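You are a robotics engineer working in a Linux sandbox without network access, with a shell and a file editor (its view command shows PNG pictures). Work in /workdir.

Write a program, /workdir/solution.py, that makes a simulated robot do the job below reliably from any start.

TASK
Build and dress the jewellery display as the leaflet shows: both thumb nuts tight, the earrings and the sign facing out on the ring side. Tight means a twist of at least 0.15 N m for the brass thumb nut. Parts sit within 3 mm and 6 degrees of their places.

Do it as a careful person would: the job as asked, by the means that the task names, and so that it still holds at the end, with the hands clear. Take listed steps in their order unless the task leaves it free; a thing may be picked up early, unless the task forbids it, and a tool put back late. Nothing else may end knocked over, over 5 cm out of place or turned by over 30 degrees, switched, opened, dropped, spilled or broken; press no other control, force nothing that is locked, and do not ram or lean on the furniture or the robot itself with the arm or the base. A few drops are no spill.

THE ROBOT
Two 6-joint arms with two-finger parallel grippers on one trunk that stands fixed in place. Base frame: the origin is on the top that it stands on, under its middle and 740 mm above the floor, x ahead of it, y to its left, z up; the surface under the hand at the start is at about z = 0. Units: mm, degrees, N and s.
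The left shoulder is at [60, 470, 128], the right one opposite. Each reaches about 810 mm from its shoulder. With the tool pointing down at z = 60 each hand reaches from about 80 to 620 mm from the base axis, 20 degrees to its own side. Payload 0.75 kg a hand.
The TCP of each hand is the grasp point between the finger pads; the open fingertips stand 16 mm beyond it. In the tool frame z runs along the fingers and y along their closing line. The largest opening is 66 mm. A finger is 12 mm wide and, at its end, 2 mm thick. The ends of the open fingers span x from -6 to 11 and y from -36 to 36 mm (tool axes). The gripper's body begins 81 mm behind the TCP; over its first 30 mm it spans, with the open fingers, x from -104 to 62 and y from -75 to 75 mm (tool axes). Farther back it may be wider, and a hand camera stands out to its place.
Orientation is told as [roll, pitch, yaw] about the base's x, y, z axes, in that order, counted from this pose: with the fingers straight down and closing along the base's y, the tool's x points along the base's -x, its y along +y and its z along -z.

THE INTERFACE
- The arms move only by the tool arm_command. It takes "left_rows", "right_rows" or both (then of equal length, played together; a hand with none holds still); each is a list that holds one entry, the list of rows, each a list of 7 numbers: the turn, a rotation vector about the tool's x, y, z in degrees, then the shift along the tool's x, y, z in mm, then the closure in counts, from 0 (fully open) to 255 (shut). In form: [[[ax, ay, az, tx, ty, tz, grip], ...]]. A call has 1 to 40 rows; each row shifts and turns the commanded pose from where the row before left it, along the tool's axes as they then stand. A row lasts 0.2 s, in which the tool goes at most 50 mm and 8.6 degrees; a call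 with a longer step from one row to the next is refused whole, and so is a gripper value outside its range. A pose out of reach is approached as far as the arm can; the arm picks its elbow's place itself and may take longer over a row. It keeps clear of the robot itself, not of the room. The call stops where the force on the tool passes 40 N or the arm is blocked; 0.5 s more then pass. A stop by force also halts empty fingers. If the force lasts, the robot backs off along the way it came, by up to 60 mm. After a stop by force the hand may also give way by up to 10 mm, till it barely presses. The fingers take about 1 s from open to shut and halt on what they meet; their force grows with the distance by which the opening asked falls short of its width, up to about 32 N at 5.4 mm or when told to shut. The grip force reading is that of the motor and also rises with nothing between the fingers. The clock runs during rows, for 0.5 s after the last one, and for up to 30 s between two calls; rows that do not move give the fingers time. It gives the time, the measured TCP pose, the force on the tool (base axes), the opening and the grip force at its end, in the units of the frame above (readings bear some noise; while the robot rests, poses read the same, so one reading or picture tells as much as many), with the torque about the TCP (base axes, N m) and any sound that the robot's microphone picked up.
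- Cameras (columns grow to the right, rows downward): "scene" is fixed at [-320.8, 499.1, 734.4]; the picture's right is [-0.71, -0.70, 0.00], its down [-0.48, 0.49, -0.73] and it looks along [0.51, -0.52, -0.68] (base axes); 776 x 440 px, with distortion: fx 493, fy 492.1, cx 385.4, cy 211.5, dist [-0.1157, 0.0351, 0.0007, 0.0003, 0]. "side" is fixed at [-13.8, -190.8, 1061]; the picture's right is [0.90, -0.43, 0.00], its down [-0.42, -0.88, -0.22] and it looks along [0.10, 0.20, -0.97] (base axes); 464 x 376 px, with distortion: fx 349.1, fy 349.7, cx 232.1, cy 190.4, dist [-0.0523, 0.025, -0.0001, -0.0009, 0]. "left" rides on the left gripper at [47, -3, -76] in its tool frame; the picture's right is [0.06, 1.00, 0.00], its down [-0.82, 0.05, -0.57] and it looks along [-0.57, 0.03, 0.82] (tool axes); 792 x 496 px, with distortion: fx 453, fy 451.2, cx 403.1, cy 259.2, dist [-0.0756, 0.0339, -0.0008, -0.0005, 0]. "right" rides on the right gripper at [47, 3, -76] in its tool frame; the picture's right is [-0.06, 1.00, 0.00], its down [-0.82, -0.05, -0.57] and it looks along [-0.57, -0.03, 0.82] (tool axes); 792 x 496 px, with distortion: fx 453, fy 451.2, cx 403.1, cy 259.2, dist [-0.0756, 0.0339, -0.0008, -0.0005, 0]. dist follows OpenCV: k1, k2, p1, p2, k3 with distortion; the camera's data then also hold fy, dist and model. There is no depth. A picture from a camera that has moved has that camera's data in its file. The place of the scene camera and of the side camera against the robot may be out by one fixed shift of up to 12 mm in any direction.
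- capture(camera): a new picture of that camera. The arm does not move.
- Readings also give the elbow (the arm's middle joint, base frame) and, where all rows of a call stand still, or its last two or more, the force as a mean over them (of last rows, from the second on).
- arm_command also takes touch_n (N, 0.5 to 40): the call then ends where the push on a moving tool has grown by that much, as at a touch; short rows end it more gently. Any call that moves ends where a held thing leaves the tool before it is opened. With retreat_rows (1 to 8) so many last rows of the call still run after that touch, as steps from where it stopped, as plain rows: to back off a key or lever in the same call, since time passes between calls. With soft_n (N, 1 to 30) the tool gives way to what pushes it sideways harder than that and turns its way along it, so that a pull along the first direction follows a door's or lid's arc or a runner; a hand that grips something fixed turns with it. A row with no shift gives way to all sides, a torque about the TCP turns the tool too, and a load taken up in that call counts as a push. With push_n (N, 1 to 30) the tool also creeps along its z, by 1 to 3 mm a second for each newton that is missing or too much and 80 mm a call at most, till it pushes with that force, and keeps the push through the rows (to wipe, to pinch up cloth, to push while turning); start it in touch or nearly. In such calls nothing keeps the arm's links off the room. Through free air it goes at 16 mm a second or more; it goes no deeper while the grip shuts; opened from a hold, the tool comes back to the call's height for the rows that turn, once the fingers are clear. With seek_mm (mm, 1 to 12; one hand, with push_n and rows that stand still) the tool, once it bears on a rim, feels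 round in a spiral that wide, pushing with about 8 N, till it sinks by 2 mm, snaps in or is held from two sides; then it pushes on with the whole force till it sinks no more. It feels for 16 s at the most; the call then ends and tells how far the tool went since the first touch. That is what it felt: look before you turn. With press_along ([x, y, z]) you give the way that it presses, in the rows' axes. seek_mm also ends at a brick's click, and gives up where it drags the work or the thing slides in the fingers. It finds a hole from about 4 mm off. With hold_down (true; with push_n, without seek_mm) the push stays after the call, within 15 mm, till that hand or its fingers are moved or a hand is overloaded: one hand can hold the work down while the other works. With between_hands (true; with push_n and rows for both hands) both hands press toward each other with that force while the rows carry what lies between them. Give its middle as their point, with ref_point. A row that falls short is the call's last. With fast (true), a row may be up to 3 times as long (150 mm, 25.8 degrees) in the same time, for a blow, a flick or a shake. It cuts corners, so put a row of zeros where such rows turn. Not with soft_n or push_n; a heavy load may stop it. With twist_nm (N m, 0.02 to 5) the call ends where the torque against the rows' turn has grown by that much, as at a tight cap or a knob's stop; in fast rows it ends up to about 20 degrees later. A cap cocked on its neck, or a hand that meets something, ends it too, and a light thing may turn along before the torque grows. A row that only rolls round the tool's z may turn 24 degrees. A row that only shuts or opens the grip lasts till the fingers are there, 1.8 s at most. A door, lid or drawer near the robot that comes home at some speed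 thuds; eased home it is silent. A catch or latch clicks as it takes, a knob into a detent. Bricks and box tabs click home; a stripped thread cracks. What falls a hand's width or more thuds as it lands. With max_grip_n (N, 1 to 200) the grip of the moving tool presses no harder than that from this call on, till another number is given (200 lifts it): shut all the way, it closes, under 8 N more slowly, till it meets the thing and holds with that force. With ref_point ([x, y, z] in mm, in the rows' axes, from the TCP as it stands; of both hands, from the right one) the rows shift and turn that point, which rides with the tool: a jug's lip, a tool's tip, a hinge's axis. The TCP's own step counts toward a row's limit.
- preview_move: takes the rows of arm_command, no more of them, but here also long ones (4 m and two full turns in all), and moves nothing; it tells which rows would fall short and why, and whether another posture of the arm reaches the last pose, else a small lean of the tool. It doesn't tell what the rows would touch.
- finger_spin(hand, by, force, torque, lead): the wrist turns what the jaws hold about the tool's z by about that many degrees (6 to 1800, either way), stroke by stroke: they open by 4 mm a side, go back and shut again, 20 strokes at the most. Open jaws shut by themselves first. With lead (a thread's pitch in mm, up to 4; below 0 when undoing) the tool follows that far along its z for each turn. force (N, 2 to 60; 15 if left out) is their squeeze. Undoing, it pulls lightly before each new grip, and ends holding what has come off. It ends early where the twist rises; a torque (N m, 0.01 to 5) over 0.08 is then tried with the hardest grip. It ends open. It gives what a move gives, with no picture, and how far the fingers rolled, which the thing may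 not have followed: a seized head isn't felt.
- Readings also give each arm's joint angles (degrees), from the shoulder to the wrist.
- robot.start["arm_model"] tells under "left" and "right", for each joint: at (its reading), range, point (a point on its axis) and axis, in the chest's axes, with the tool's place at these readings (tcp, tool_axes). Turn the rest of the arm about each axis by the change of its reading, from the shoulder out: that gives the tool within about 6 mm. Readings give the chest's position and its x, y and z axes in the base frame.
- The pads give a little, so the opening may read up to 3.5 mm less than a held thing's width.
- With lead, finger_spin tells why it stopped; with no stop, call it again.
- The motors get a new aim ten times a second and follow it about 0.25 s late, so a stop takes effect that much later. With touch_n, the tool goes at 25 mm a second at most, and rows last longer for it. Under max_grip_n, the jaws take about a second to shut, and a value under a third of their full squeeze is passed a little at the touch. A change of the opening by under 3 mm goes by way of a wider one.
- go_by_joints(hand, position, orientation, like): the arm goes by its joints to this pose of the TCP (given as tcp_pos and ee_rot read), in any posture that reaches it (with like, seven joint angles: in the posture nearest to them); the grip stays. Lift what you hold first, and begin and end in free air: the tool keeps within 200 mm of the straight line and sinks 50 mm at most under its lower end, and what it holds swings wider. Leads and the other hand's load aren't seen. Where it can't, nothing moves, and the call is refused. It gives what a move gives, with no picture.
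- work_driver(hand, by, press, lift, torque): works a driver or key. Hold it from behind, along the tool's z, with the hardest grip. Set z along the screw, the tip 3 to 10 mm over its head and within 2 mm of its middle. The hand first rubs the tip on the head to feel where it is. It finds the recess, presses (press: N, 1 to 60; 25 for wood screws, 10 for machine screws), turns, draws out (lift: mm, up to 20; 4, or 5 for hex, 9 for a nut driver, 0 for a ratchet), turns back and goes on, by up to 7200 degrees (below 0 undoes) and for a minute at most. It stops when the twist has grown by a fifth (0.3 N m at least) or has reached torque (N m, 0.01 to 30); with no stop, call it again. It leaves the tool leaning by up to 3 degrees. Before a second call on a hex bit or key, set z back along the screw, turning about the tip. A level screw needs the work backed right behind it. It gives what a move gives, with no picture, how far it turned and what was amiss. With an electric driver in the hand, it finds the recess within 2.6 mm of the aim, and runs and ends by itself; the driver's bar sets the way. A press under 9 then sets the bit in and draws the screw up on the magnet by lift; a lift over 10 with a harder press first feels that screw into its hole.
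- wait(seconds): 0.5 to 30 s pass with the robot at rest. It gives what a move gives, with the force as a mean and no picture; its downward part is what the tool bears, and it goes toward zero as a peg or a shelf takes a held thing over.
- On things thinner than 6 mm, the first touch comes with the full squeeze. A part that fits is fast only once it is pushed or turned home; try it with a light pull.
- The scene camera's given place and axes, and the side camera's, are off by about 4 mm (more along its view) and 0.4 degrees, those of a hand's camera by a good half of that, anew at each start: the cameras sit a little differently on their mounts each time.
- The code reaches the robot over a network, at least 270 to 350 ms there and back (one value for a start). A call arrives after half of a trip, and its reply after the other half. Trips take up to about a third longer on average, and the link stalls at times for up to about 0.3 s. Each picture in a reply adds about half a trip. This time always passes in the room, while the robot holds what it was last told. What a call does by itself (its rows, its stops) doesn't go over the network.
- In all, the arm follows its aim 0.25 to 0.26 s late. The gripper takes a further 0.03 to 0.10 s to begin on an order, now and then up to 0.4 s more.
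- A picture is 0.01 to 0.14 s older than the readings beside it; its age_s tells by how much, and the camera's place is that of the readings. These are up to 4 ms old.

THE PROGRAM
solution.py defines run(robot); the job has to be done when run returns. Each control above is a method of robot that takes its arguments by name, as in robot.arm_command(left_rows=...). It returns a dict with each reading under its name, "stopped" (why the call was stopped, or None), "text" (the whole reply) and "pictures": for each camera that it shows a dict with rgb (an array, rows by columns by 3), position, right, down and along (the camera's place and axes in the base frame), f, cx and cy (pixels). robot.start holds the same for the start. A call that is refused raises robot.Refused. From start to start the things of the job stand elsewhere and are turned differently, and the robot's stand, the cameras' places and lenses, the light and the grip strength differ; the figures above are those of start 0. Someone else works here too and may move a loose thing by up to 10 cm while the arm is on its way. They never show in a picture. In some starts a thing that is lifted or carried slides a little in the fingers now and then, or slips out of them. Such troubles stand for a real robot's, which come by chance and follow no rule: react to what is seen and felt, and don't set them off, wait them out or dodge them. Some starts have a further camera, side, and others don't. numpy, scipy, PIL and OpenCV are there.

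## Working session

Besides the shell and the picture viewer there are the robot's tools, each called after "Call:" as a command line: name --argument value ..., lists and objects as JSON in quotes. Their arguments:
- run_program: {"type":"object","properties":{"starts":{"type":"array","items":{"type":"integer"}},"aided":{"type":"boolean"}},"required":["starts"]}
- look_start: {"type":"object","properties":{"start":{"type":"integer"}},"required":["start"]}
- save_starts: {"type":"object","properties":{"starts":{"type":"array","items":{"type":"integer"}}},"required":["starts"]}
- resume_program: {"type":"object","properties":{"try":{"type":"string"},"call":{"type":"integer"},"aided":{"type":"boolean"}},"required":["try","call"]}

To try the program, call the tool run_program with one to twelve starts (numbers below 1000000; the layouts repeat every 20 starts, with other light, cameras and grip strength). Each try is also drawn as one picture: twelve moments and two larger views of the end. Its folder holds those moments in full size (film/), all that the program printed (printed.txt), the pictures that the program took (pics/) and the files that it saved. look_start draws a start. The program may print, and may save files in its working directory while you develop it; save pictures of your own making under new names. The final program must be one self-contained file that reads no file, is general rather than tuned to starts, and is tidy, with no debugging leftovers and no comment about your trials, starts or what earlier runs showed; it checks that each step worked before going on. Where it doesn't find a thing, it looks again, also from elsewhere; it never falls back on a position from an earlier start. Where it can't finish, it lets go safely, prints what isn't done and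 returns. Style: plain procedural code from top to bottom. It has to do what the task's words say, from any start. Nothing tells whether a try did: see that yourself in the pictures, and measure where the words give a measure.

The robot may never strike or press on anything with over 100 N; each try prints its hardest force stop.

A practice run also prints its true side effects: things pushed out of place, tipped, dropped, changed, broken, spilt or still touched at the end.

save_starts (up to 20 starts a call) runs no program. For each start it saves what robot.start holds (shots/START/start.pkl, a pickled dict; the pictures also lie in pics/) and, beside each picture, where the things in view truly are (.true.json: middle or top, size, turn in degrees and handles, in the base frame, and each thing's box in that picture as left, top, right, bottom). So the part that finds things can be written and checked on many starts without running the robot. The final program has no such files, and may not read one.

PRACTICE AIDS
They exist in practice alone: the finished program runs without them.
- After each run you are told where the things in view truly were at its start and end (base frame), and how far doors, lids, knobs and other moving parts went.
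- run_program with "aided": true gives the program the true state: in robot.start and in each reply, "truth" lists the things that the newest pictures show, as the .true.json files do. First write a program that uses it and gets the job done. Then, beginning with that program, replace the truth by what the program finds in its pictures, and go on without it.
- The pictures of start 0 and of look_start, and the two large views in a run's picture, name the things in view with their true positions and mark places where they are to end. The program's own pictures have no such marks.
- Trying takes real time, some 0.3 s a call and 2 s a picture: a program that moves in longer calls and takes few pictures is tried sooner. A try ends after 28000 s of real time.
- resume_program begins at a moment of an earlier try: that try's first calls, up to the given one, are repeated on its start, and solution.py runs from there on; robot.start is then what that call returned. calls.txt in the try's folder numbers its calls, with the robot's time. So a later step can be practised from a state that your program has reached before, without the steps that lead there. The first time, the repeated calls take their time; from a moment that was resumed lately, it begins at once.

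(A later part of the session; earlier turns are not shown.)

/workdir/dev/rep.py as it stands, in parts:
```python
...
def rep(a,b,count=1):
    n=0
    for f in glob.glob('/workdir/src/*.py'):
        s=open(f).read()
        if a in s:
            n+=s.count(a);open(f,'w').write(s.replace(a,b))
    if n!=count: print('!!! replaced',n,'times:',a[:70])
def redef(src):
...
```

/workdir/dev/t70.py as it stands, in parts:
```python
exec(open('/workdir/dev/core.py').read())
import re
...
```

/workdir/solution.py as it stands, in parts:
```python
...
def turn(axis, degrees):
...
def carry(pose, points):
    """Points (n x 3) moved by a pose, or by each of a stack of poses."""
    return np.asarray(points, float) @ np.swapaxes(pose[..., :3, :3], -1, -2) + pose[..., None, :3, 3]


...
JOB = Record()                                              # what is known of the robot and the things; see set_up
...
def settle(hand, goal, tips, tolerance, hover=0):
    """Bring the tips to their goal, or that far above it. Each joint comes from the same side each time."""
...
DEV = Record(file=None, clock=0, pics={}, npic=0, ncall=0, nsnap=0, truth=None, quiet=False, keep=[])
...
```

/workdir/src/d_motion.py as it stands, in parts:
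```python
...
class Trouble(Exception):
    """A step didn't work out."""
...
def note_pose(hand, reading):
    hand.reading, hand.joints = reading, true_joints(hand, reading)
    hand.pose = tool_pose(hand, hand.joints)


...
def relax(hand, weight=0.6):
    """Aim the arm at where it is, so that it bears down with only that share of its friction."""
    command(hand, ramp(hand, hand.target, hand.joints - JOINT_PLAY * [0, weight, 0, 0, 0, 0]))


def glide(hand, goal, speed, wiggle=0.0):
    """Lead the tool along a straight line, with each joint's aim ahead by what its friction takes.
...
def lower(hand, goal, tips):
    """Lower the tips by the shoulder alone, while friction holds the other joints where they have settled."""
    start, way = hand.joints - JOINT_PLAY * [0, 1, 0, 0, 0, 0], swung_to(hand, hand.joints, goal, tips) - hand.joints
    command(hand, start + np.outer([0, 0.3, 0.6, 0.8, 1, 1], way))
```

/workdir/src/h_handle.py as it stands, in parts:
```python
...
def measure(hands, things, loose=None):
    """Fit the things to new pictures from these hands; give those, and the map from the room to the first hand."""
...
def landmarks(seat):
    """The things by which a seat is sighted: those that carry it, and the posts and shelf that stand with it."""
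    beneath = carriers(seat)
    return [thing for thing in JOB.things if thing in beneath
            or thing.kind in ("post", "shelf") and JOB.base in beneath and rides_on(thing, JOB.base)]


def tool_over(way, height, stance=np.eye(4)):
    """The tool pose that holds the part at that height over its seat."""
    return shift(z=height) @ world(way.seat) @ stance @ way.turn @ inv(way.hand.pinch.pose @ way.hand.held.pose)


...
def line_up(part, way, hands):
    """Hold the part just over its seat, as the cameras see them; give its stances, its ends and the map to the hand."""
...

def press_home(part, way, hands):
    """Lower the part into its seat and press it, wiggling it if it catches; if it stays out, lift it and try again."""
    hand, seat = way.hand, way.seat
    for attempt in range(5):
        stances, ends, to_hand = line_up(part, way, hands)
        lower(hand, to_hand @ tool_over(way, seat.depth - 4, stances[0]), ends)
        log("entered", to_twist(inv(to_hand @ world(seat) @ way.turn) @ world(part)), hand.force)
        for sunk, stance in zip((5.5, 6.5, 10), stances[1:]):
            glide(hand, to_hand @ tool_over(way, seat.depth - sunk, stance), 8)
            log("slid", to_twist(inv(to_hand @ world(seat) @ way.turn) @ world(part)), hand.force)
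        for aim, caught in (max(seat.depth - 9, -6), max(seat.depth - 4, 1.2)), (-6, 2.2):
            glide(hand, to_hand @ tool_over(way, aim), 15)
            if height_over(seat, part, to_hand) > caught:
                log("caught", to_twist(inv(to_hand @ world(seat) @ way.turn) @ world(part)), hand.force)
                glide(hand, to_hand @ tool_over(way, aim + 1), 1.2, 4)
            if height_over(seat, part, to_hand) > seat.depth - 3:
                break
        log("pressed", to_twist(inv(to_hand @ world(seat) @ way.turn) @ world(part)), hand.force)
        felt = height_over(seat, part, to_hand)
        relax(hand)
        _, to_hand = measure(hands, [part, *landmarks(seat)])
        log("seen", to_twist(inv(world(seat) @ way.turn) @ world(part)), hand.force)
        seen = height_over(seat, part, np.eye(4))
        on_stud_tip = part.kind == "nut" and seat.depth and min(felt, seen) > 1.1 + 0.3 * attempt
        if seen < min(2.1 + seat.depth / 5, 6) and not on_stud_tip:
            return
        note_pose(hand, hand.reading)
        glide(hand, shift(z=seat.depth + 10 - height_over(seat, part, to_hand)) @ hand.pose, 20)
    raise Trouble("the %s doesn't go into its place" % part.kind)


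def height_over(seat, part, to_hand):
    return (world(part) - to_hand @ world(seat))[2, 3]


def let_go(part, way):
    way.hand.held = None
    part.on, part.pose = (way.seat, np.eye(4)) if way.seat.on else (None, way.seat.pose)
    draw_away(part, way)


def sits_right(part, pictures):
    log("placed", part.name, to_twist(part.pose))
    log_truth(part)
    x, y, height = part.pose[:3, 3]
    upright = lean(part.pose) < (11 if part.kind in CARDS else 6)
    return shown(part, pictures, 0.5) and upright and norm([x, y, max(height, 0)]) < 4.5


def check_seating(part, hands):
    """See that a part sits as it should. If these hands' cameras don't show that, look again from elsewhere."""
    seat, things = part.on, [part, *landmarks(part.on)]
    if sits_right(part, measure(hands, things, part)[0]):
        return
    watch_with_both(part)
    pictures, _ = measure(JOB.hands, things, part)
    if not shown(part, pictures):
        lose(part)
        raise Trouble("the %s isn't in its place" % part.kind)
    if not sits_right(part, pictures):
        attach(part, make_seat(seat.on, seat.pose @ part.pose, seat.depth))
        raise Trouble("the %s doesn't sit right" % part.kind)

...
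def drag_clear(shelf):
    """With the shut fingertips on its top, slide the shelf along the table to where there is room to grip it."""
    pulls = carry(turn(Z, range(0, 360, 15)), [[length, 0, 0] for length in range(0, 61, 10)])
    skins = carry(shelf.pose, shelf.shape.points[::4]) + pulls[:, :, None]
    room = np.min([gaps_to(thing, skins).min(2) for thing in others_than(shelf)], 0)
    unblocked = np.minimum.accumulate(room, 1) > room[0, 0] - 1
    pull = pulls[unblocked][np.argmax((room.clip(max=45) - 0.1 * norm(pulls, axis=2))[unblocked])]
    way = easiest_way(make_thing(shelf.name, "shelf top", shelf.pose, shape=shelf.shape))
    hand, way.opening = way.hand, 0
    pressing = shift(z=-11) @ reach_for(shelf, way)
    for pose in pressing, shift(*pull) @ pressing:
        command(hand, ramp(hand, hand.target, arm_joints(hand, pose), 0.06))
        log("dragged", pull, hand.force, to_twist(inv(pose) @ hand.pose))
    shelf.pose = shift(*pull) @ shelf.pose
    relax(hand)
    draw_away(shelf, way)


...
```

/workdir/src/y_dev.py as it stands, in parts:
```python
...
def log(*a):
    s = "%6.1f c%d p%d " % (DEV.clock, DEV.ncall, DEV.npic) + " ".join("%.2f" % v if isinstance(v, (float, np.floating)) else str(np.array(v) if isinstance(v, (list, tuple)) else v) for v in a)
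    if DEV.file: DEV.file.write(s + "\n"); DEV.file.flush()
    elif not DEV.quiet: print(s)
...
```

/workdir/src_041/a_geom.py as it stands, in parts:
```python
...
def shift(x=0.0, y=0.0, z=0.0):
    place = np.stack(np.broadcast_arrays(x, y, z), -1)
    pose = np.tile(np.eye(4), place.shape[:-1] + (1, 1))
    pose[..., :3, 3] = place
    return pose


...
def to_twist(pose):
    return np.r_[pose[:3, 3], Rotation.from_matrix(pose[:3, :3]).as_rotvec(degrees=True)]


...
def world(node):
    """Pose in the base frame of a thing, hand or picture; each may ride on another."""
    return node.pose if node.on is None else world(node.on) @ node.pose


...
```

```bash
cd /workdir && sed -n 198,232p runs/044_start3001/log.txt | grep -v settle | cut -c1-220; echo; for s in 3000 3002 3003; do echo == $s; grep -n "XP lined\|TROUBLE" runs/044_start$s/log.txt | head -8 | cut -c1-160; done
```

```text
 438.5 c196 p77 XP lined [(70.0, 0), (70.0, 0), (113.0, 0)]
 438.5 c196 p77 XP retry [-4.35  0.3   0.  ]
 441.7 c197 p77 entered [-0.88 -1.24 -0.05  0.24 -0.34  0.07] [-8.7  7.4 -1.6]
 443.3 c198 p77 caught [-0.66 -0.14 -0.01 -0.54  0.47  0.08] [ 9.8 -7.5  6. ]
 448.5 c199 p77 pressed [-0.54 -0.96 -0.27 -0.14  0.67  0.23] [-3.3  3.1  5.6]
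 449.9 c202 p79 measure [-0.46  0.05 -0.25] [ 0.21  0.12 -0.68] | nut 0.53/0.93 base 0.95/0.10 shelf 0.73/0.09 post 0.00/0.00 post 0.00/0.00 | nut 0.75/0.81 base 0.96/0.23 shelf 0.88/0.17 post 0.61/0.10 post 0.00/0.00
 449.9 c202 p79 SNAP 32 measure 235
 449.9 c202 p79 seen [ 0.31  0.19 -0.04  0.2   0.02  0.47] [-9.4  6.8 -5.4]
 452.7 c205 p81 measure [ 0.05 -0.05  1.22] [-0.67 -1.81  1.71] | nut 0.54/0.92 base 0.94/0.09 shelf 0.50/0.10 post 0.00/0.00 post 0.00/0.00 | nut 0.77/0.81 base 0.96/0.23 shelf 0.83/0.17 post 0.61/0.12 post 0.00/0.00
 452.7 c205 p81 SNAP 33 measure 235
 452.7 c205 p81 in hand [ 0.21 -0.09 -1.32 -0.83  0.4  -0.14] miss 1.45
 452.7 c205 p81 able 0.00 9.78
 456.3 c206 p81 MOVED square post [445. 127.  85.] -90.00 2
 456.3 c208 p83 measure [1.29 0.04 0.6 ] [-1.71 -3.86  4.84] | nut 0.47/0.90 base 0.90/0.10 shelf 0.49/0.10 post 0.00/0.00 post 0.00/0.00 | nut 0.79/0.81 base 0.97/0.22 shelf 0.83/0.18 post 0.47/0.14 post 0.00/0.00
 456.3 c208 p83 SNAP 34 measure 235
 456.3 c208 p83 in hand [-3.06  0.59  3.13 -0.17 -2.09 -0.01] miss 3.57
 456.3 c208 p83 able 0.00 11.77
 469.4 c215 p85 measure [ 0.81 -0.49  3.52] [-1.29 -4.32  5.07] | nut 0.59/0.93 base 0.95/0.11 shelf 0.47/0.09 post 0.00/0.00 post 0.00/0.00 | nut 0.56/0.78 base 0.97/0.22 shelf 0.73/0.18 post 0.66/0.16 post 0.00/0.00
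 469.4 c215 p85 SNAP 35 measure 235
 469.4 c215 p85 in hand [ -1.59  -0.06  -0.4   -1.03 -10.34  -0.07] miss 1.38
 469.4 c215 p85 able 0.00 11.28
 475.6 c219 p87 measure [ 0.53 -0.49  3.21] [-1.18 -3.98  4.79] | nut 0.59/0.97 base 0.95/0.10 shelf 0.48/0.10 post 0.00/0.00 post 0.00/0.00 | nut 0.41/0.80 base 0.97/0.22 shelf 0.72/0.18 post 0.04/0.16 post 0.00/0.00
 475.6 c219 p87 SNAP 36 measure 235
 475.6 c219 p87 in hand [ -0.8   -0.08  -1.54  -1.01 -12.85  -0.21] miss 1.19
 475.6 c219 p87 XP lined [(86.0, 2), (70.0, 2), (122.0, 4)]
 478.8 c220 p87 entered [-3.25 -2.47 11.34 -0.2  -2.1   0.36] [-7.5  6.3  8.9]
 481.2 c221 p87 caught [-2.56 -1.63 11.54 -1.43  1.36 -0.06] [ 5.7 -5.1 10.5]

== 3000
170: 423.0 c173 p64 TROUBLE dragged 
274: 685.5 c287 p102 XP lined [(70.0, 0), (70.0, 0), (113.0, 0)]
308: 720.7 c310 p114 XP lined [(85.0, 5), (70.0, 0), (122.0, 5)]
338: 768.1 c333 p126 XP lined [(85.0, 4), (70.0, 1), (121.0, 4)]
353: 803.1 c347 p132 XP lined [(85.0, 2), (70.0, 1), (124.0, 2)]
373: 842.1 c364 p140 XP lined [(85.0, 2), (70.0, 1), (127.0, 1)]
380: 868.0 c372 p142 TROUBLE the nut doesn't go into its place 
390: 872.1 c374 p142 TROUBLE stopped in row 5 (left hand): the force on the tool passed its limit at 46 N (the readings are from after the stop); the commanded 
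== 3002
182: 451.3 c185 p74 XP lined [(70.0, 0), (70.0, 0), (113.0, 0)]
200: 476.1 c199 p80 XP lined [(85.0, 2), (70.0, 0), (122.0, 4)]
230: 523.4 c222 p92 XP lined [(85.0, 3), (70.0, 2), (122.0, 5)]
260: 570.4 c245 p104 XP lined [(85.0, 3), (70.0, 3), (123.0, 3)]
290: 618.1 c268 p116 XP lined [(85.0, 4), (70.0, 1), (127.0, 3)]
297: 648.6 c277 p118 TROUBLE the nut doesn't go into its place 
328: 772.9 c331 p137 TROUBLE stopped in row 5 (left hand): the force on the tool passed its limit at 51 N (the readings are from after the stop); the commanded 
356: 886.4 c378 p156 TROUBLE stopped in row 4 (left hand): the force on the tool passed its limit at 63 N (the readings are from after the stop); the commanded 
== 3003
188: 430.8 c177 p71 XP lined [(70.0, 0), (70.0, 0), (113.0, 0)]
222: 493.4 c207 p81 XP lined [(70.0, 0), (70.0, 0), (113.0, 0)]
```

```bash
cd /workdir && for s in 3005 3006 3008 3010; do echo == $s; awk '/PLAN nut/{p=1} p' runs/044_start$s/log.txt | grep -E "XP (miss|lined)|entered|caught|pressed|seen|placed|TROUBLE|truth" | cut -c1-170; done
```

```text
== 3005
 612.1 c265 p100 XP lined [(70.0, 0), (70.0, 0), (113.0, 0)]
 612.1 c265 p100 XP miss [ 2.63 -2.07  0.  ]
 618.0 c267 p100 entered [-0.15  1.46 -0.02  0.19 -0.02  0.04] [-8.5  6.7  0.6]
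 619.6 c268 p100 pressed [-0.92  0.59 -0.04 -0.01  0.18  0.04] [ 5.2 -4.5 11. ]
 621.1 c271 p102 seen [-1.43 -0.61  0.08  0.66 -1.22  0.09] [-8.5  7.8 -4.4]
 627.3 c276 p104 placed nut 8 [-0.03 -0.37  0.16 -0.21  1.31 -0.03]
 677.2 c297 p111 XP lined [(70.0, 0), (70.0, 1), (113.0, 0)]
 677.2 c297 p111 XP miss [-0.43 -3.82  0.  ]
 683.0 c299 p111 entered [ 0.76  0.23  1.66 -0.15 -0.15  0.1 ] [-8.9 -6.8  0.1]
 684.7 c300 p111 caught [-1.59  2.18  1.84  0.55  0.44 -0.15] [7.  6.5 7.8]
 692.0 c301 p111 pressed [-0.47  0.71 -0.51  0.26  0.44  0.12] [2.7 2.  4.1]
 693.4 c304 p113 seen [ 4.17 -0.81 -1.41 -0.48 -4.26 -0.09] [2.9 3.8 2.5]
 700.8 c309 p115 placed nut 7 [ 0.97 -0.2  -0.4   0.05 -1.    0.02]
== 3006
 593.2 c243 p96 XP lined [(70.0, 0), (70.0, 0), (113.0, 0)]
 593.2 c243 p96 XP miss [3.61 2.67 0.  ]
 601.7 c246 p96 entered [-0.57 -0.22  1.54 -0.29  0.29 -0.04] [0.2 0.5 4.2]
 603.4 c247 p96 pressed [-1.09 -0.83  1.14 -0.59  0.59 -0.01] [ 6.8 -5.9 10.5]
 605.0 c250 p98 seen [ 1.21 -3.82  1.53 -0.6   3.52 -0.07] [ 1.6 -2.3  3.5]
 614.5 c257 p102 XP lined [(70.0, 0), (70.0, 0), (113.0, 0)]
 618.0 c258 p102 entered [ 0.41  0.56 -0.35  0.16 -0.36 -0.08] [-1.4  0.5  3.8]
 619.5 c259 p102 pressed [-0.82  0.07 -0.85 -0.35  0.23 -0.06] [ 7.2 -6.6  7.1]
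 621.0 c262 p104 seen [-0.92 -0.04 -0.13 -0.15 -0.53 -0.07] [-3.3  3.1 -0.1]
 627.7 c267 p106 placed nut 8 [ 0.01  0.09 -0.14  0.43  0.98 -0.48]
 692.2 c296 p115 XP lined [(70.0, 0), (70.0, 0), (113.0, 0)]
 692.2 c296 p115 XP miss [-1.27 -3.07  0.  ]
 698.2 c298 p115 entered [-0.16  0.05  2.83  0.14  0.09  0.19] [-10.   -8.9   0.6]
 700.0 c299 p115 caught [-1.41  0.96  2.66  0.77  0.76  0.16] [ 7.6  6.4 10. ]
 707.7 c300 p115 pressed [-0.67  1.47  2.07  0.77  0.66  0.06] [-4.  -3.2  5.6]
 709.2 c303 p117 seen [ 2.71 -0.76  2.07  0.42  4.29  0.1 ] [-5.1 -4.4 -1.8]
 723.6 c312 p121 XP lined [(70.0, 0), (70.0, 0), (113.0, 0)]
 727.1 c313 p121 entered [-0.64 -0.13  1.08  0.16 -0.05 -0.2 ] [-7.  -6.   0.4]
 728.9 c314 p121 pressed [-1.27  0.09  1.    0.48  0.33 -0.19] [9.1 8.7 8.4]
 730.4 c317 p123 seen [-0.25 -0.16  0.47  0.04  0.18 -0.18] [-0.1 -0.7  1.4]
 736.7 c322 p125 placed nut 7 [ 0.22 -0.22  0.53  0.24 -0.81  0.05]
== 3008
 293.5 c115 p50 entered [-0.41 -0.71 -0.77  0.36  0.12 -0.04] [-1.4 11.6  1.9]
 294.9 c116 p50 pressed [-0.41 -0.78 -0.74 -0.34  0.22  0.11] [  3.1 -12.3   3.9]
 296.3 c119 p52 seen [-0.18 -0.35 -0.48  0.06 -0.94  0.08] [ 2.1 -5.   2.2]
 364.6 c149 p59 entered [-0.42 -0.49 10.9   0.01  0.43 -0.22] [-4.1  6.   0.5]
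 368.2 c151 p59 pressed [ 0.51  0.48  0.06  0.31 -0.38  0.25] [ 2.5 -2.3 12.8]
 369.6 c154 p61 seen [ 0.87  0.3   0.22 -0.04  0.13  0.08] [-3.6  3.2  1.1]
 377.1 c159 p63 placed post 2 [-0.26  0.21  0.12  0.19  0.    0.42]
 414.8 c176 p69 entered [-0.43 -0.2  13.56 -0.12  0.41 -0.06] [-1.8 -1.5  2.2]
 418.6 c178 p69 pressed [ 0.98  0.59 -1.01  0.15 -0.12  0.2 ] [ 4.   3.6 10.9]
 420.1 c181 p71 seen [ 0.65 -0.08 -1.55 -0.01  0.33  0.  ] [-4.  -3.4  0. ]
 427.1 c186 p73 placed post 3 [ 0.06  0.31 -1.51 -0.08  0.23 -0.38]
 469.8 c204 p76 TROUBLE dragged 
 620.2 c268 p101 entered [-0.43 -0.92 21.4  -0.05  0.23  0.08] [-1.  -0.9  2. ]
 624.1 c270 p101 pressed [-0.19 -0.42 -0.22 -0.24 -0.16 -0.31] [ 8.9 12.   6.4]
 625.5 c273 p103 seen [ 0.45 -0.36 -0.18 -0.18 -0.22 -0.17] [-0.1  0.2  0.9]
 631.8 c278 p105 placed shelf 1 [-0.37  0.22  0.11 -0.53  0.14 -0.13]
 689.8 c304 p112 XP lined [(70.0, 0), (70.0, 0), (113.0, 0)]
 689.8 c304 p112 XP miss [1.7  3.64 0.  ]
 695.6 c306 p112 entered [ 0.94  0.53  2.45  0.29 -0.08  0.22] [-1.7  2.1  5.7]
 697.2 c307 p112 caught [ 2.09  0.77  2.24  0.59 -0.77 -0.1 ] [ 4.3 -5.7 10.6]
 704.7 c308 p112 pressed [ 1.28  0.16  2.33  0.4  -0.87 -0.  ] [ 1.  -1.9  8.3]
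 706.2 c311 p114 seen [-2.25  2.77  2.23  0.44 -1.09  0.05] [-1.9  1.4  0. ]
 721.6 c322 p120 XP lined [(70.0, 0), (70.0, 0), (113.0, 0)]
 725.0 c323 p120 entered [ 0.39  0.5   0.34 -0.04 -0.05  0.14] [-7.3  8.2  1.6]
 726.6 c324 p120 pressed [ 0.64  0.68  0.23 -0.04 -0.15  0.13] [ 4.5 -4.7  8.5]
 728.1 c327 p122 seen [ 0.29 -0.02  0.39  0.07 -0.01  0.18] [-6.6  5.7 -1.9]
 735.0 c332 p124 placed nut 8 [-0.33 -0.16  0.28 -0.06 -0.27 -0.47]
 783.1 c354 p131 XP lined [(70.0, 0), (70.0, 1), (113.0, 0)]
 783.1 c354 p131 XP miss [2.39 3.38 0.  ]
 791.3 c357 p131 entered [ 0.42 -0.36  1.85 -0.15 -0.08  0.13] [-4.  -4.2  2.8]
 792.9 c358 p131 caught [-0.99  1.92  1.78  0.88  0.68  0.19] [5.3 5.9 9.9]
 800.0 c359 p131 pressed [-0.01  1.41  2.12  0.47  0.59 -0.1 ] [ 0.2 -1.3  7.5]
 801.4 c362 p133 seen [-2.74  3.59  1.67  1.11  0.58 -0.2 ] [3.1 2.9 5.6]
 820.1 c373 p137 XP lined [(70.0, 0), (70.0, 0), (113.0, 0)]
 823.3 c374 p137 entered [-0.19 -0.45  0.02 -0.19 -0.18  0.07] [-2.8 -1.3  4.9]
 824.9 c375 p137 pressed [-0.46 -0.34 -0.1   0.33  0.3   0.04] [7.1 7.  8.3]
 826.4 c378 p139 seen [ 0.32 -0.58 -0.05 -0.31  0.09 -0.03] [-5.3 -6.6 -2.9]
 832.4 c383 p141 placed nut 7 [ 0.12 -0.01  0.28  0.28 -0.45  0.07]
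== 3010
 544.9 c230 p92 XP lined [(70.0, 0), (70.0, 0), (113.0, 0)]
 544.9 c230 p92 XP miss [ 2.29 -3.12  0.  ]
 552.9 c233 p92 entered [-0.53 -0.31  2.34 -0.29  0.02 -0.  ] [1.9 0.1 5. ]
 554.5 c234 p92 caught [-2.35 -1.06  2.57 -0.82  0.9   0.  ] [ 8.4 -6.6  9.2]
 562.1 c235 p92 pressed [-3.29  0.01  2.46 -0.62  1.   -0.14] [-5.6  3.6  3.9]
 563.5 c238 p94 seen [-6.08 -2.15  2.22 -0.29  0.05 -0.14] [-2.2  1.3  0.7]
 570.0 c244 p98 XP lined [(70.0, 0), (70.0, 0), (113.0, 0)]
 573.2 c245 p98 entered [ 0.09 -0.57  0.23  0.21  0.02  0.38] [ 4.8 -3.4  4.9]
 574.8 c246 p98 pressed [-0.42 -1.69  0.02 -0.57  0.48  0.31] [ 9.7 -6.1  7.3]
 576.1 c249 p100 seen [ 0.19 -1.39 -0.25 -1.02  0.76  0.28] [ 3.2 -3.1  3.8]
 583.5 c254 p102 placed nut 7 [ 0.02  0.26  0.54  0.35  0.9  -0.04]
 622.8 c272 p109 XP lined [(70.0, 0), (70.0, 0), (113.0, 0)]
 622.8 c272 p109 XP miss [-1.35 -3.59  0.  ]
 633.1 c276 p109 entered [-0.43 -0.08  1.09 -0.05  0.24 -0.04] [-4.6 -3.6  2.9]
 634.7 c277 p109 pressed [-1.82  1.45  1.18  0.46  0.63 -0.07] [7.4 6.4 9.8]
 636.2 c280 p111 seen [ 1.91  0.11  1.65  0.42  0.4  -0.09] [0.8 1.1 1.5]
 649.7 c289 p115 XP lined [(70.0, 0), (70.0, 0), (113.0, 0)]
 652.9 c290 p115 entered [-0.34 -0.66 -0.92 -0.21  0.08 -0.05] [-7.7 -4.8  0.1]
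 654.3 c291 p115 pressed [-0.91  0.46 -0.93  0.3   0.48 -0.16] [9.5 5.4 8.9]
 655.8 c294 p117 seen [-0.91  0.   -0.57 -0.   -0.15 -0.17] [-5.  -4.  -1.6]
 661.5 c299 p119 placed nut 8 [-0.15 -0.07 -0.18 -0.03 -0.75 -0.03]
```

```bash
cd /workdir && awk '/PLAN nut/{p=1} p' runs/041_start3006/log.txt | grep -vE "SNAP|settle" | head -60 | cut -c1-200; for s in 2012 3004 3007 2019; do echo == $s; awk '/XP tip/{p=1} p' runs/044_start$s/log.txt | grep -E "XP (tip)|entered|caught|pressed|seen|placed|TROUBLE|truth|PLAN" | head -22| cut -c1-150; done
```

```text
== 2012
 434.0 c189 p75 XP tip [-0.45  4.29  0.  ]
 440.0 c191 p75 entered [-0.82  0.54  1.59 -0.21  0.24 -0.23] [-7.7  7.2  1.9]
 443.3 c193 p75 pressed [-2.25 -1.61  1.56 -0.71  0.83 -0.08] [ 2.1 -1.9  8.5]
 444.8 c196 p77 seen [ 2.73  0.36  1.79 -0.92  0.65 -0.06] [-2.3  2.7  1.3]
 451.0 c201 p79 placed nut 7 [-0.87  3.09 -1.7  -3.8  -0.57  0.1 ]
 467.1 c205 p81 TROUBLE the nut isn't in its place 
 561.6 c249 p99 PLAN nut 7 left 9.76 11.60 6.00 
 631.1 c266 p105 entered [-0.23 -0.42 -0.41  0.31 -2.72 -0.24] [-6.6  8.3  0. ]
 632.6 c267 p105 pressed [-1.01 -0.63 -0.33 -0.51  0.37  0.21] [ 10.4 -11.7   5.3]
 634.1 c270 p107 seen [-0.58  0.32 -0.5  -0.65  4.56  0.17] [-9.4  9.5 -4.2]
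 639.9 c275 p109 placed nut 7 [ 0.88  3.   -2.99 -4.62 -2.76 -0.  ]
 652.4 c279 p111 placed nut 7 [ 3.03  0.27  0.36 -5.16 -0.18  0.21]
 652.4 c279 p111 TROUBLE the nut doesn't sit right 
 765.5 c325 p130 TROUBLE the nut isn't where it was expected 
 997.5 c407 p167 TROUBLE the nut isn't where it was expected 
1106.9 c454 p186 TROUBLE the nut isn't where it was expected 
1221.4 c500 p205 TROUBLE the nut isn't where it was expected 
== 3004
 627.2 c272 p105 XP tip [ 3.35 -0.8   0.  ]
 640.5 c277 p105 entered [-0.33  0.78  1.63 -0.06  0.06 -0.29] [-8.8  8.2  0.3]
 643.8 c279 p105 pressed [-1.92 -1.01  1.67 -0.72  0.78 -0.01] [ 5.9 -6.5 10.5]
 645.3 c282 p107 seen [-1.63 -3.61  1.67 -0.85  0.87  0.14] [ 0.6 -2.3  2.6]
 651.4 c287 p109 placed nut 7 [ 0.17  2.43  0.26 -9.59  2.57  0.04]
 663.9 c291 p111 placed nut 7 [  0.43   2.47   0.43 -10.55   0.83   0.01]
 663.9 c291 p111 TROUBLE the nut doesn't sit right 
 805.6 c348 p132 TROUBLE the nut has slipped out of the fingers 
1079.6 c467 p186 TROUBLE not found: nut 
1358.7 c585 p240 TROUBLE not found: nut 
1455.9 c628 p258 PLAN nut 8 right 11.39 15.49 30.00 
1506.4 c644 p264 XP tip [-2.57 -1.82  0.  ]
1512.3 c646 p264 entered [ 1.26 -0.71  3.38 -0.6  -0.29  0.11] [1.2 1.6 3.8]
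1515.8 c648 p264 pressed [ 1.92 -1.67  0.1  -0.17 -0.89 -0.21] [10.7 12.7  6.2]
1517.3 c651 p266 seen [-0.41  0.01 -0.05 -0.26 -0.52 -0.34] [5.8 7.6 3.4]
1524.9 c656 p268 placed nut 8 [ 0.37 -0.09  0.    0.17  0.46 -0.08]
1524.9 c656 p268 PLAN nut 7 right 54.66 13.07 24.00 
1541.3 c662 p270 TROUBLE the nut isn't where it was expected 
1631.0 c705 p288 TROUBLE no hand could bring the nut to its place 
1738.0 c748 p306 TROUBLE no hand could bring the nut to its place 
1999.9 c865 p360 TROUBLE not found: nut 
2195.9 c945 p396 TROUBLE no hand could bring the nut to its place 
== 3007
 452.8 c196 p78 XP tip [ 0.35 -4.09  0.  ]
 461.0 c199 p78 entered [ 0.3  -0.92  1.42 -0.07 -0.02 -0.19] [-5.5  4.   3.3]
 464.3 c201 p78 pressed [-0.13 -1.37  1.38 -0.78  0.47 -0.03] [-2.6  3.   6.1]
 465.8 c204 p80 seen [-3.93 -1.68  1.96 -0.79  0.02 -0.08] [-2.7  1.9 -0.3]
 471.9 c209 p82 placed nut 8 [ 3.9   2.06 -1.48 -0.75  0.91  0.17]
 471.9 c209 p82 PLAN nut 7 right 8.66 11.88 6.00 
 501.4 c222 p85 TROUBLE the nut has slipped out of the fingers 
 587.9 c266 p103 PLAN nut 7 right 8.55 11.87 6.00 
 637.0 c287 p112 XP tip [ 4.19 -0.06  0.  ]
 645.3 c290 p112 TROUBLE the nut has slipped out of the fingers 
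 736.8 c335 p130 TROUBLE no hand could bring the nut to its place 
 917.2 c415 p166 TROUBLE no hand could bring the nut to its place 
1187.7 c532 p220 TROUBLE no hand could bring the nut to its place 
1286.7 c575 p238 TROUBLE no hand could bring the nut to its place 
== 2019
 431.7 c186 p75 XP tip [ 3.29 -1.09  0.  ]
 437.6 c188 p75 entered [ 0.28 -0.46  2.15 -0.43  0.01 -0.13] [-4.6 -6.7  3.5]
 439.2 c189 p75 pressed [ 3.37 -1.37  2.24 -0.49 -0.99 -0.15] [ 2.2  4.4 11.9]
 440.6 c192 p77 seen [ 2.27 -5.35  2.64 -0.67 -1.24 -0.15] [-3.3 -4.3 -0.5]
 446.8 c197 p79 placed nut 7 [ 2.23 -5.22 -0.33  5.21  3.07 -0.49]
 457.0 c201 p81 placed nut 7 [ 2.65 -5.37 -1.1   5.31  2.52  0.16]
 457.0 c201 p81 TROUBLE the nut doesn't sit right 
 600.7 c258 p101 PLAN nut 7 right 8.41 11.82 0.00 
 635.8 c275 p107 entered [-0.75  0.46  0.05 -0.28 -0.3   0.21] [-3.5 -4.8  2.5]
 637.4 c276 p107 pressed [-1.05  0.01 -0.04  0.49  0.63  0.13] [4.4 5.6 7.1]
 638.9 c279 p109 seen [-0.11 -0.24  0.33 -0.11 -0.1   0.23] [-3.2 -5.2 -0.9]
 645.7 c284 p111 placed nut 7 [-0.11  0.15  0.45  0.07  0.5  -0.56]
 645.7 c284 p111 PLAN nut 8 left 8.61 11.07 0.00 
 681.8 c300 p117 XP tip [ 2.02 -3.01  0.  ]
 687.8 c302 p117 entered [ 0.19  0.32  1.77  0.14  0.07 -0.22] [-4.4  5.4  4.3]
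 691.1 c304 p117 pressed [ 1.26  1.43  1.78  0.82 -0.66 -0.05] [-0.7  1.4 10.1]
 692.6 c307 p119 seen [ 3.74  2.89  1.94  0.77 -0.58 -0.09] [-4.5  5.7 -1. ]
 698.7 c312 p121 placed nut 8 [-2.87 -2.08 -0.76  8.05 -6.74 -0.09]
 708.5 c316 p123 placed nut 8 [-3.05 -2.75 -2.38  5.64 -4.84  0.36]
 708.5 c316 p123 TROUBLE the nut doesn't sit right 
 846.7 c374 p145 TROUBLE the nut has slipped out of the fingers 
 940.0 c418 p163 PLAN nut 8 left 18.16 12.00 0.00 awk: fatal: cannot open file `runs/041_start3006/log.txt' for reading: No such file or directory
```

```bash
cd /workdir && for s in 3000 3004 3005 3006 3008; do echo == $s; grep -E "XP drag|dragged|recheck shelf|MOVED slotted" runs/044_start$s/log.txt | head -7 | cut -c1-150; done; grep -c . /tmp/mc/a.txt; grep -E "relay|slant" /tmp/mc/a.txt | wc -l
```

```text
== 3000
 377.4 c154 p60 XP drag from [197.63  11.41   0.04   0.01   0.04  89.54]
 411.4 c168 p64 dragged [-25.  -43.3   0. ] [-0.1  0.3  7.1] [ 1.74  2.07 -9.23 -0.7   0.52 -0.16]
 416.5 c169 p64 dragged [-25.  -43.3   0. ] [-0.6 12.6  4.4] [ 6.95 -3.24 -9.19 -0.66  0.7  -0.35]
 423.0 c173 p64 XP drag to [172.34 -31.5    0.    -0.    -0.    89.68]
 423.0 c173 p64 TROUBLE dragged 
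 510.6 c216 p82 recheck shelf 1 [181.55 -28.42   0.15   0.03   0.03  89.38]
 704.0 c297 p106 MOVED slotted shelf [338.   8. 122.] -88.00 4
== 3004
 389.8 c164 p65 XP drag from [223.26 -96.73   0.1    0.15  -0.15  89.97]
 409.3 c171 p67 dragged [-7.07  7.07  0.  ] [-0.5 -2.4 10.8] [-1.87 -0.05 -8.54  0.1  -0.52 -0.11]
 411.4 c172 p67 dragged [-7.07  7.07  0.  ] [ -1.4 -10.6   9.7] [-0.81 -8.67 -8.68  0.38 -0.64  0.48]
 418.2 c176 p67 XP drag to [216.36 -89.62   0.09   0.14  -0.15  90.09]
 418.2 c176 p67 TROUBLE dragged 
 513.9 c219 p85 recheck shelf 1 [224.42 -92.43  -0.18   0.07  -0.02  89.72]
== 3005
 353.4 c141 p55 XP drag from [239.73  18.16   0.5    0.08  -0.02  94.48]
 376.4 c151 p58 dragged [-10.   -17.32   0.  ] [-1.9  6.7  6.1] [ 0.93  1.07 -9.52 -0.49  0.1   0.05]
 379.3 c152 p58 dragged [-10.   -17.32   0.  ] [-0.3 10.4  5.1] [ 7.95 -4.67 -9.34 -0.67  0.43 -0.44]
 385.7 c156 p58 XP drag to [228.71   0.99   0.48   0.07  -0.03  94.08]
 385.7 c156 p58 TROUBLE dragged 
 472.1 c199 p76 recheck shelf 1 [237.87   5.81   0.62   0.07   0.01  94.56]
== 3006
 329.8 c129 p55 XP drag from [268.56 -28.07   1.5   -0.15   0.06  91.49]
 360.8 c140 p58 dragged [-43.3  25.    0. ] [ 0.6 -0.2  5.9] [ 2.19 -1.67 -8.59  0.6   0.38  0.22]
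 365.9 c141 p58 dragged [-43.3  25.    0. ] [-0.4 -8.   6.1] [ 8.58  4.44 -8.7   0.45  0.8   0.84]
 372.7 c145 p58 XP drag to [225.23  -2.47   1.45  -0.15   0.06  91.86]
 372.7 c145 p58 TROUBLE dragged 
 466.0 c188 p76 recheck shelf 1 [241.92  -9.01   1.54  -0.04  -0.09  91.46]
== 3008
 427.1 c186 p73 XP drag from [237.77 -24.56   0.74  -0.02   0.12  89.91]
 461.4 c199 p76 dragged [-2.59 -9.66  0.  ] [1.  2.4 7.5] [ 2.19  2.64 -8.78 -0.69  0.3  -0.  ]
 463.5 c200 p76 dragged [-2.59 -9.66  0.  ] [ 3.8 10.4  6.3] [ 5.24  4.88 -8.52 -1.31  0.77 -0.05]
 469.8 c204 p76 XP drag to [234.87 -34.58   0.73  -0.01   0.11  90.21]
 469.8 c204 p76 TROUBLE dragged 
 558.8 c247 p94 recheck shelf 1 [236.39 -28.88   1.23  -0.08   0.13  90.13]
50
3
```

```bash
cd /workdir && cat dev/rep.py && cat > /tmp/e1.py <<'EOF'
import sys; sys.path.insert(0, "/workdir/dev")
from rep import *
redef('''def press_home(part, way, hands):
    """Lower the part into its seat and press it, wiggling it if it catches; if it stays out, lift it and try again."""
    hand, seat = way.hand, way.seat
    for _ in range(5):
        stances, ends, to_hand = line_up(part, way, hands)
        lower(hand, to_hand @ tool_over(way, seat.depth - 4, stances[0]), ends)
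        log("entered", to_twist(inv(to_hand @ world(seat) @ way.turn) @ world(part)), hand.force)
        for sunk, stance in zip((5.5, 6.5, 10), stances[1:]):
            glide(hand, to_hand @ tool_over(way, seat.depth - sunk, stance), 8)
            log("slid", to_twist(inv(to_hand @ world(seat) @ way.turn) @ world(part)), hand.force)
        for aim, caught in (max(seat.depth - 9, -6), max(seat.depth - 4, 1.2)), (-6, 2.2):
            glide(hand, to_hand @ tool_over(way, aim), 15)
            if height_over(seat, part, to_hand) > caught:
                log("caught", to_twist(inv(to_hand @ world(seat) @ way.turn) @ world(part)), hand.force)
                glide(hand, to_hand @ tool_over(way, aim + 1), 1.2, 4)
            if height_over(seat, part, to_hand) > seat.depth - 3:
                break
        felt, seen, to_hand = gauge_height(part, way, hands, to_hand)
        height = start_on_thread(part, way, hands, felt, seen, to_hand) if part.kind == "nut" and seat.on else seen
        if height < min(2.1 + seat.depth / 5, 6):
            return
        glide(hand, shift(z=seat.depth + 10 - height) @ hand.pose, 20)
    raise Trouble("the %s doesn't go into its place" % part.kind)
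''')
rep('''def height_over(seat, part, to_hand):
    return (world(part) - to_hand @ world(seat))[2, 3]


''', '')
rep('''def press_home(part, way, hands):
''', '''def height_over(seat, part, to_hand):
    return (world(part) - to_hand @ world(seat))[2, 3]


def gauge_height(part, way, hands, to_hand):
    """Ease off a pressed part; give its height over its seat as felt and as seen, and the new map to the hand."""
    log("pressed", to_twist(inv(to_hand @ world(way.seat) @ way.turn) @ world(part)), way.hand.force)
    felt = height_over(way.seat, part, to_hand)
    relax(way.hand)
    _, to_hand = measure(hands, [part, *landmarks(way.seat)])
    log("seen", to_twist(inv(world(way.seat) @ way.turn) @ world(part)), way.hand.force)
    note_pose(way.hand, way.hand.reading)
    return felt, height_over(way.seat, part, to_hand), to_hand


def start_on_thread(nut, way, hands, felt, seen, to_hand):
    """While the nut seems to stand on its stud's tip, stir it toward the stud's middle; give its height at the end.

    It isn't lifted for this: had its thread taken after all, the post would come up with it.
    """
    for _ in range(3):
        if (felt + 2 * seen) / 3 < 0.95:
            break
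        glide(way.hand, to_hand @ tool_over(way, 3), 5)
        glide(way.hand, to_hand @ tool_over(way, -5), 1.2, 3.5)
        felt, seen, to_hand = gauge_height(nut, way, hands, to_hand)
    return min(felt, seen)


def press_home(part, way, hands):
''')
rep("room.clip(max=45)", "room.clip(max=52)")
EOF
python3 /tmp/e1.py && grep -n "hand.pose\b" src/e_look.py | head -20; sed -n 1,110p src/e_look.py
```

```text
import glob
def rep(a,b,count=1):
    n=0
    for f in glob.glob('/workdir/src/*.py'):
        s=open(f).read()
        if a in s:
            n+=s.count(a);open(f,'w').write(s.replace(a,b))
    if n!=count: print('!!! replaced',n,'times:',a[:70])
def redef(src):
    import re
    for part in re.split(r'\n\n\n(?=def )',src.strip('\n')):
        name=re.match(r'def (\w+)',part).group(1);n=0
        for f in glob.glob('/workdir/src/*.py'):
            s=open(f).read();m=re.search(r'^def %s\(.*?\n\n\n'%name,s,re.S|re.M)
            if m: n+=1;open(f,'w').write(s[:m.start()]+part+'\n\n\n'+s[m.end():])
        if n!=1: print('!!! redef',name,n)
# ---------------------------------------------------------------------------
# Looking, and calibrating the arms
# ---------------------------------------------------------------------------

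TABLE_SPOTS = np.array([(x, y, 10.0) for x in range(0, 601, 25) for y in range(-500, 501, 25)
                        if np.hypot(x, y) > 70 and np.hypot(x - 60, abs(y) - 470) > 140 and np.hypot(x, y) < 650])


def look(hand):
    """A picture from the hand's camera. It rides on the hand, so it holds only till the hand moves."""
    data = JOB.robot.capture(camera=hand.name)["pictures"][hand.name]
    reading = camera_pose(data) @ inv(hand.read_mount)
    hand.skews.append(true_joints(hand, reading) - hand.joints)
    note_pose(hand, reading_at(hand, true_joints(hand, reading) - np.median(hand.skews, 0)))
    picture = make_picture(data, hand.white, hand.mount, hand)
    picture.hand, picture.reading = hand, reading
    picture.screens = JOB.things + hand.body + other_hand(hand).body
    return picture


def keep(picture):
    """Fix a picture, and the grippers that it shows, where they are now."""
    picture.screens = [make_thing(s.name, s.kind, world(s), None, s.shape) if s.kind == "gripper" else s
                       for s in picture.screens]
    attach(picture, None)
    return picture


def imagined_picture(hand, joints):
    """The camera as it would stand in that posture, with the fingers open."""
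    tool = Record(pose=tool_pose(hand, joints), on=None)
    picture = make_picture(hand.lens, hand.white, hand.mount, tool)
    picture.screens = [make_thing(f.name, f.kind, shift(y=f.on.side * FULL_OPENING / 2), tool, f.shape)
                       for f in hand.body[:4]]
    return picture


def viewpoints(hand, targets, distances, leans, count=400, beside=(), floor=0.0):
    """Random postures, clear of everything and ahead of the pole, from which the camera looks at a target."""
    uniform = JOB.random.uniform
    cameras = (shift(*JOB.random.choice(targets, count).T) @ turn(Z, uniform(0, 360, count))
               @ turn(Y, 180 + uniform(*leans, count)) @ turn(Z, uniform(0, 360, count))
               @ shift(z=-uniform(*distances, count)) @ turn(X, -7))
    joints = arm_joints(hand, cameras[cameras[:, 0, 3] > 60] @ inv(hand.mount))
    joints = joints[(joint_margin(hand, joints) > 3) & (np.abs(joints[:, 3]) < 65) & (joints[:, 4] > 30)]
    return np.vstack([batch[clearance(hand, batch, FULL_OPENING, beside=beside, floor=floor) > 18]
                      for batch in np.array_split(joints, len(joints) // 100 + 1)])


def effort(hand, joints):
    """About how many seconds the way to each posture takes."""
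    return np.abs((joints - hand.joints) / JOINT_RATES).max(-1)


def rest_posture(hand):
    return np.array([-5 * hand.side, -15, 85, 0, 100, 0.0])


def stand_back(hand):
    """Take a hand to its place of rest; if the other is in its way and free, that one goes first."""
    if effort(hand, rest_posture(hand)) > 0.2:
        try:
            travel(hand, rest_posture(hand))
        except Trouble:
            if other_hand(hand).held:
                raise
            travel(other_hand(hand), rest_posture(other_hand(hand)))
            travel(hand, rest_posture(hand))


def fit_mount(hand, pictures):
    """Find where the camera sits on the hand from the fingers that it sees."""
    camera = Record(pose=hand.read_mount, on=hand)
    views = [make_picture(dict(hand.lens, rgb=picture.rgb), hand.white, np.eye(4), camera) for picture in pictures]
    for view in views:
        view.screens = [make_thing("knuckle", f.kind, f.pose, f.on, f.shape) for f in hand.body[1:4:2]]
    covariance = fit(hand.body[0:4:2], views, [(camera, [1.5, 1.5, 3, 0.25, 0.25, 0.25])], (24, 10, 4, 3))
    hand.mount = hand.finger_mount = camera.pose
    hand.mount_weight = inv(np.linalg.cholesky(covariance + np.diag([0.25, 0.25, 0.3, 0.01, 0.01, 0.05]) ** 2))


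def sight_base(base, picture, reaches):
    """The base's pose in a picture's own frame, with its weights; None if the picture doesn't bear it out."""
    seen = make_thing(base.name, base.kind, base.pose)
    covariance = fit([seen], [picture], [(seen, [10, 10, 10, 2, 2, 2])], reaches)
    borne, share = support(seen, [picture])
    log("sight", picture.hand.name, borne, share, to_twist(inv(base.pose) @ seen.pose))
    if borne < 0.75 or share < 0.35:
        return None
    noise = np.diag([0.25, 0.25, 0.25, 0.05, 0.05, 0.05]) ** 2
    return Record(hand=picture.hand, reading=picture.reading, pose=inv(world(picture)) @ seen.pose,
                  weight=inv(np.linalg.cholesky(2 * covariance + noise)))


def adjust_arms(base, sightings):
    """Fit the joints' zero errors, the mounts and the places of arms and base to all sightings; give the misfit."""
    def unpack(values):
        return shift(*values[:2]) @ turn(Z, values[2]), [np.split(arm, [6, 9]) for arm in np.split(values[3:], 2)]

    def misfit(values):
        pose, arms = unpack(values)
        terms = []
        for hand, (offsets, stand, mount) in zip(JOB.hands, arms):
            terms += [offsets / [1.5, 0.6, 0.6, 4, 4, 4], stand / [9, 9, 2], hand.mount_weight @ mount]
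            own = [s for s in sightings if s.hand is hand]
            if own:
                joints = arm_joints(hand, shift(*stand) @ np.array([s.reading for s in own]), 0)
                tools = tool_pose(hand, joints - np.median(hand.skews, 0) + offsets)
                cameras = tools @ hand.finger_mount @ from_twist(mount)
                terms += [s.weight @ to_twist(inv(camera @ s.pose) @ pose) for s, camera in zip(own, cameras)]
```

```bash
cd /workdir && cat > /tmp/e2.py <<'EOF'
import sys; sys.path.insert(0, "/workdir/dev")
from rep import *
rep('if part.kind == "nut" and seat.on else seen', 'if part.kind == "nut" and seat.depth else seen')
EOF
python3 /tmp/e2.py; cat > dev/x21.py <<'EOF'


_line_up, _height_over, _install, _persist = line_up, height_over, install, persist
XP = Record(bias=0, count=0)
def install(wanted):
    return _install([w for w in wanted if w[0] in ("post", "shelf", "nut")])
def name_cards(): pass
def straighten(cards): pass
def tighten(nut, run): pass
def line_up(part, way, hands):
    stances, ends, to_hand = _line_up(part, way, hands)
    XP.bias = 0
    if part.kind == "nut" and way.seat.depth:
        JOB.troubles = 11
        log("XP lined", [(t["centre"][2], t["tilt"]) for t in DEV.truth if t["name"] in ("slotted shelf", "square post")].__repr__())
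    if part.kind == "nut" and way.seat.depth and not hasattr(part, "tried"):
        part.tried = True
        rng = np.random.default_rng(int(abs(world(part)[0, 3]) * 1000))
        mode = "retry" if rng.uniform() < 0.25 else "miss"
        XP.bias = dict(retry=1.3, miss=0)[mode]
        off = carry(turn(Z, rng.uniform(0, 360)), [[rng.uniform(3, 4.5), 0, 0]])[0]
        log("XP", mode, off)
        if mode != "retry":
            to_hand = shift(*off) @ to_hand
            settle(way.hand, to_hand @ tool_over(way, way.seat.depth), ends, 0.8, 7)
    return stances, ends, to_hand
def height_over(*a): return _height_over(*a) + XP.bias
EOF
cat build.sh final.sh; ./build.sh x21; python3 -c "import ast;ast.parse(open('solution.py').read())"; awk 'length>120' src/h_handle.py | grep -v "log(" ; df -h /workdir | tail -1
```

```text
#!/bin/bash
# build.sh [experiment]: development build
cd /workdir; (cat src/[a-y]_*.py; [ -n "$1" ] && cat dev/$1.py; echo; echo "run = wrap(run)") > solution.py; python -m py_compile solution.py
#!/bin/bash
# final.sh: the finished program, without any development aid
cd /workdir; python - <<'PY'
import glob,re
s=''.join(open(f).read() for f in sorted(glob.glob('src/[a-i]_*.py')))
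s=''.join(l for l in s.splitlines(True) if not re.match(r'\s*(if .*: )?(log|snapshot|log_truth)\(',l))
open('solution.py','w').write(s.rstrip('\n')+'\n')
PY
python -m py_compile solution.py; python dev/names.py solution.py long; wc solution.py
/dev/vda        252G   22G   60G  27% /
```

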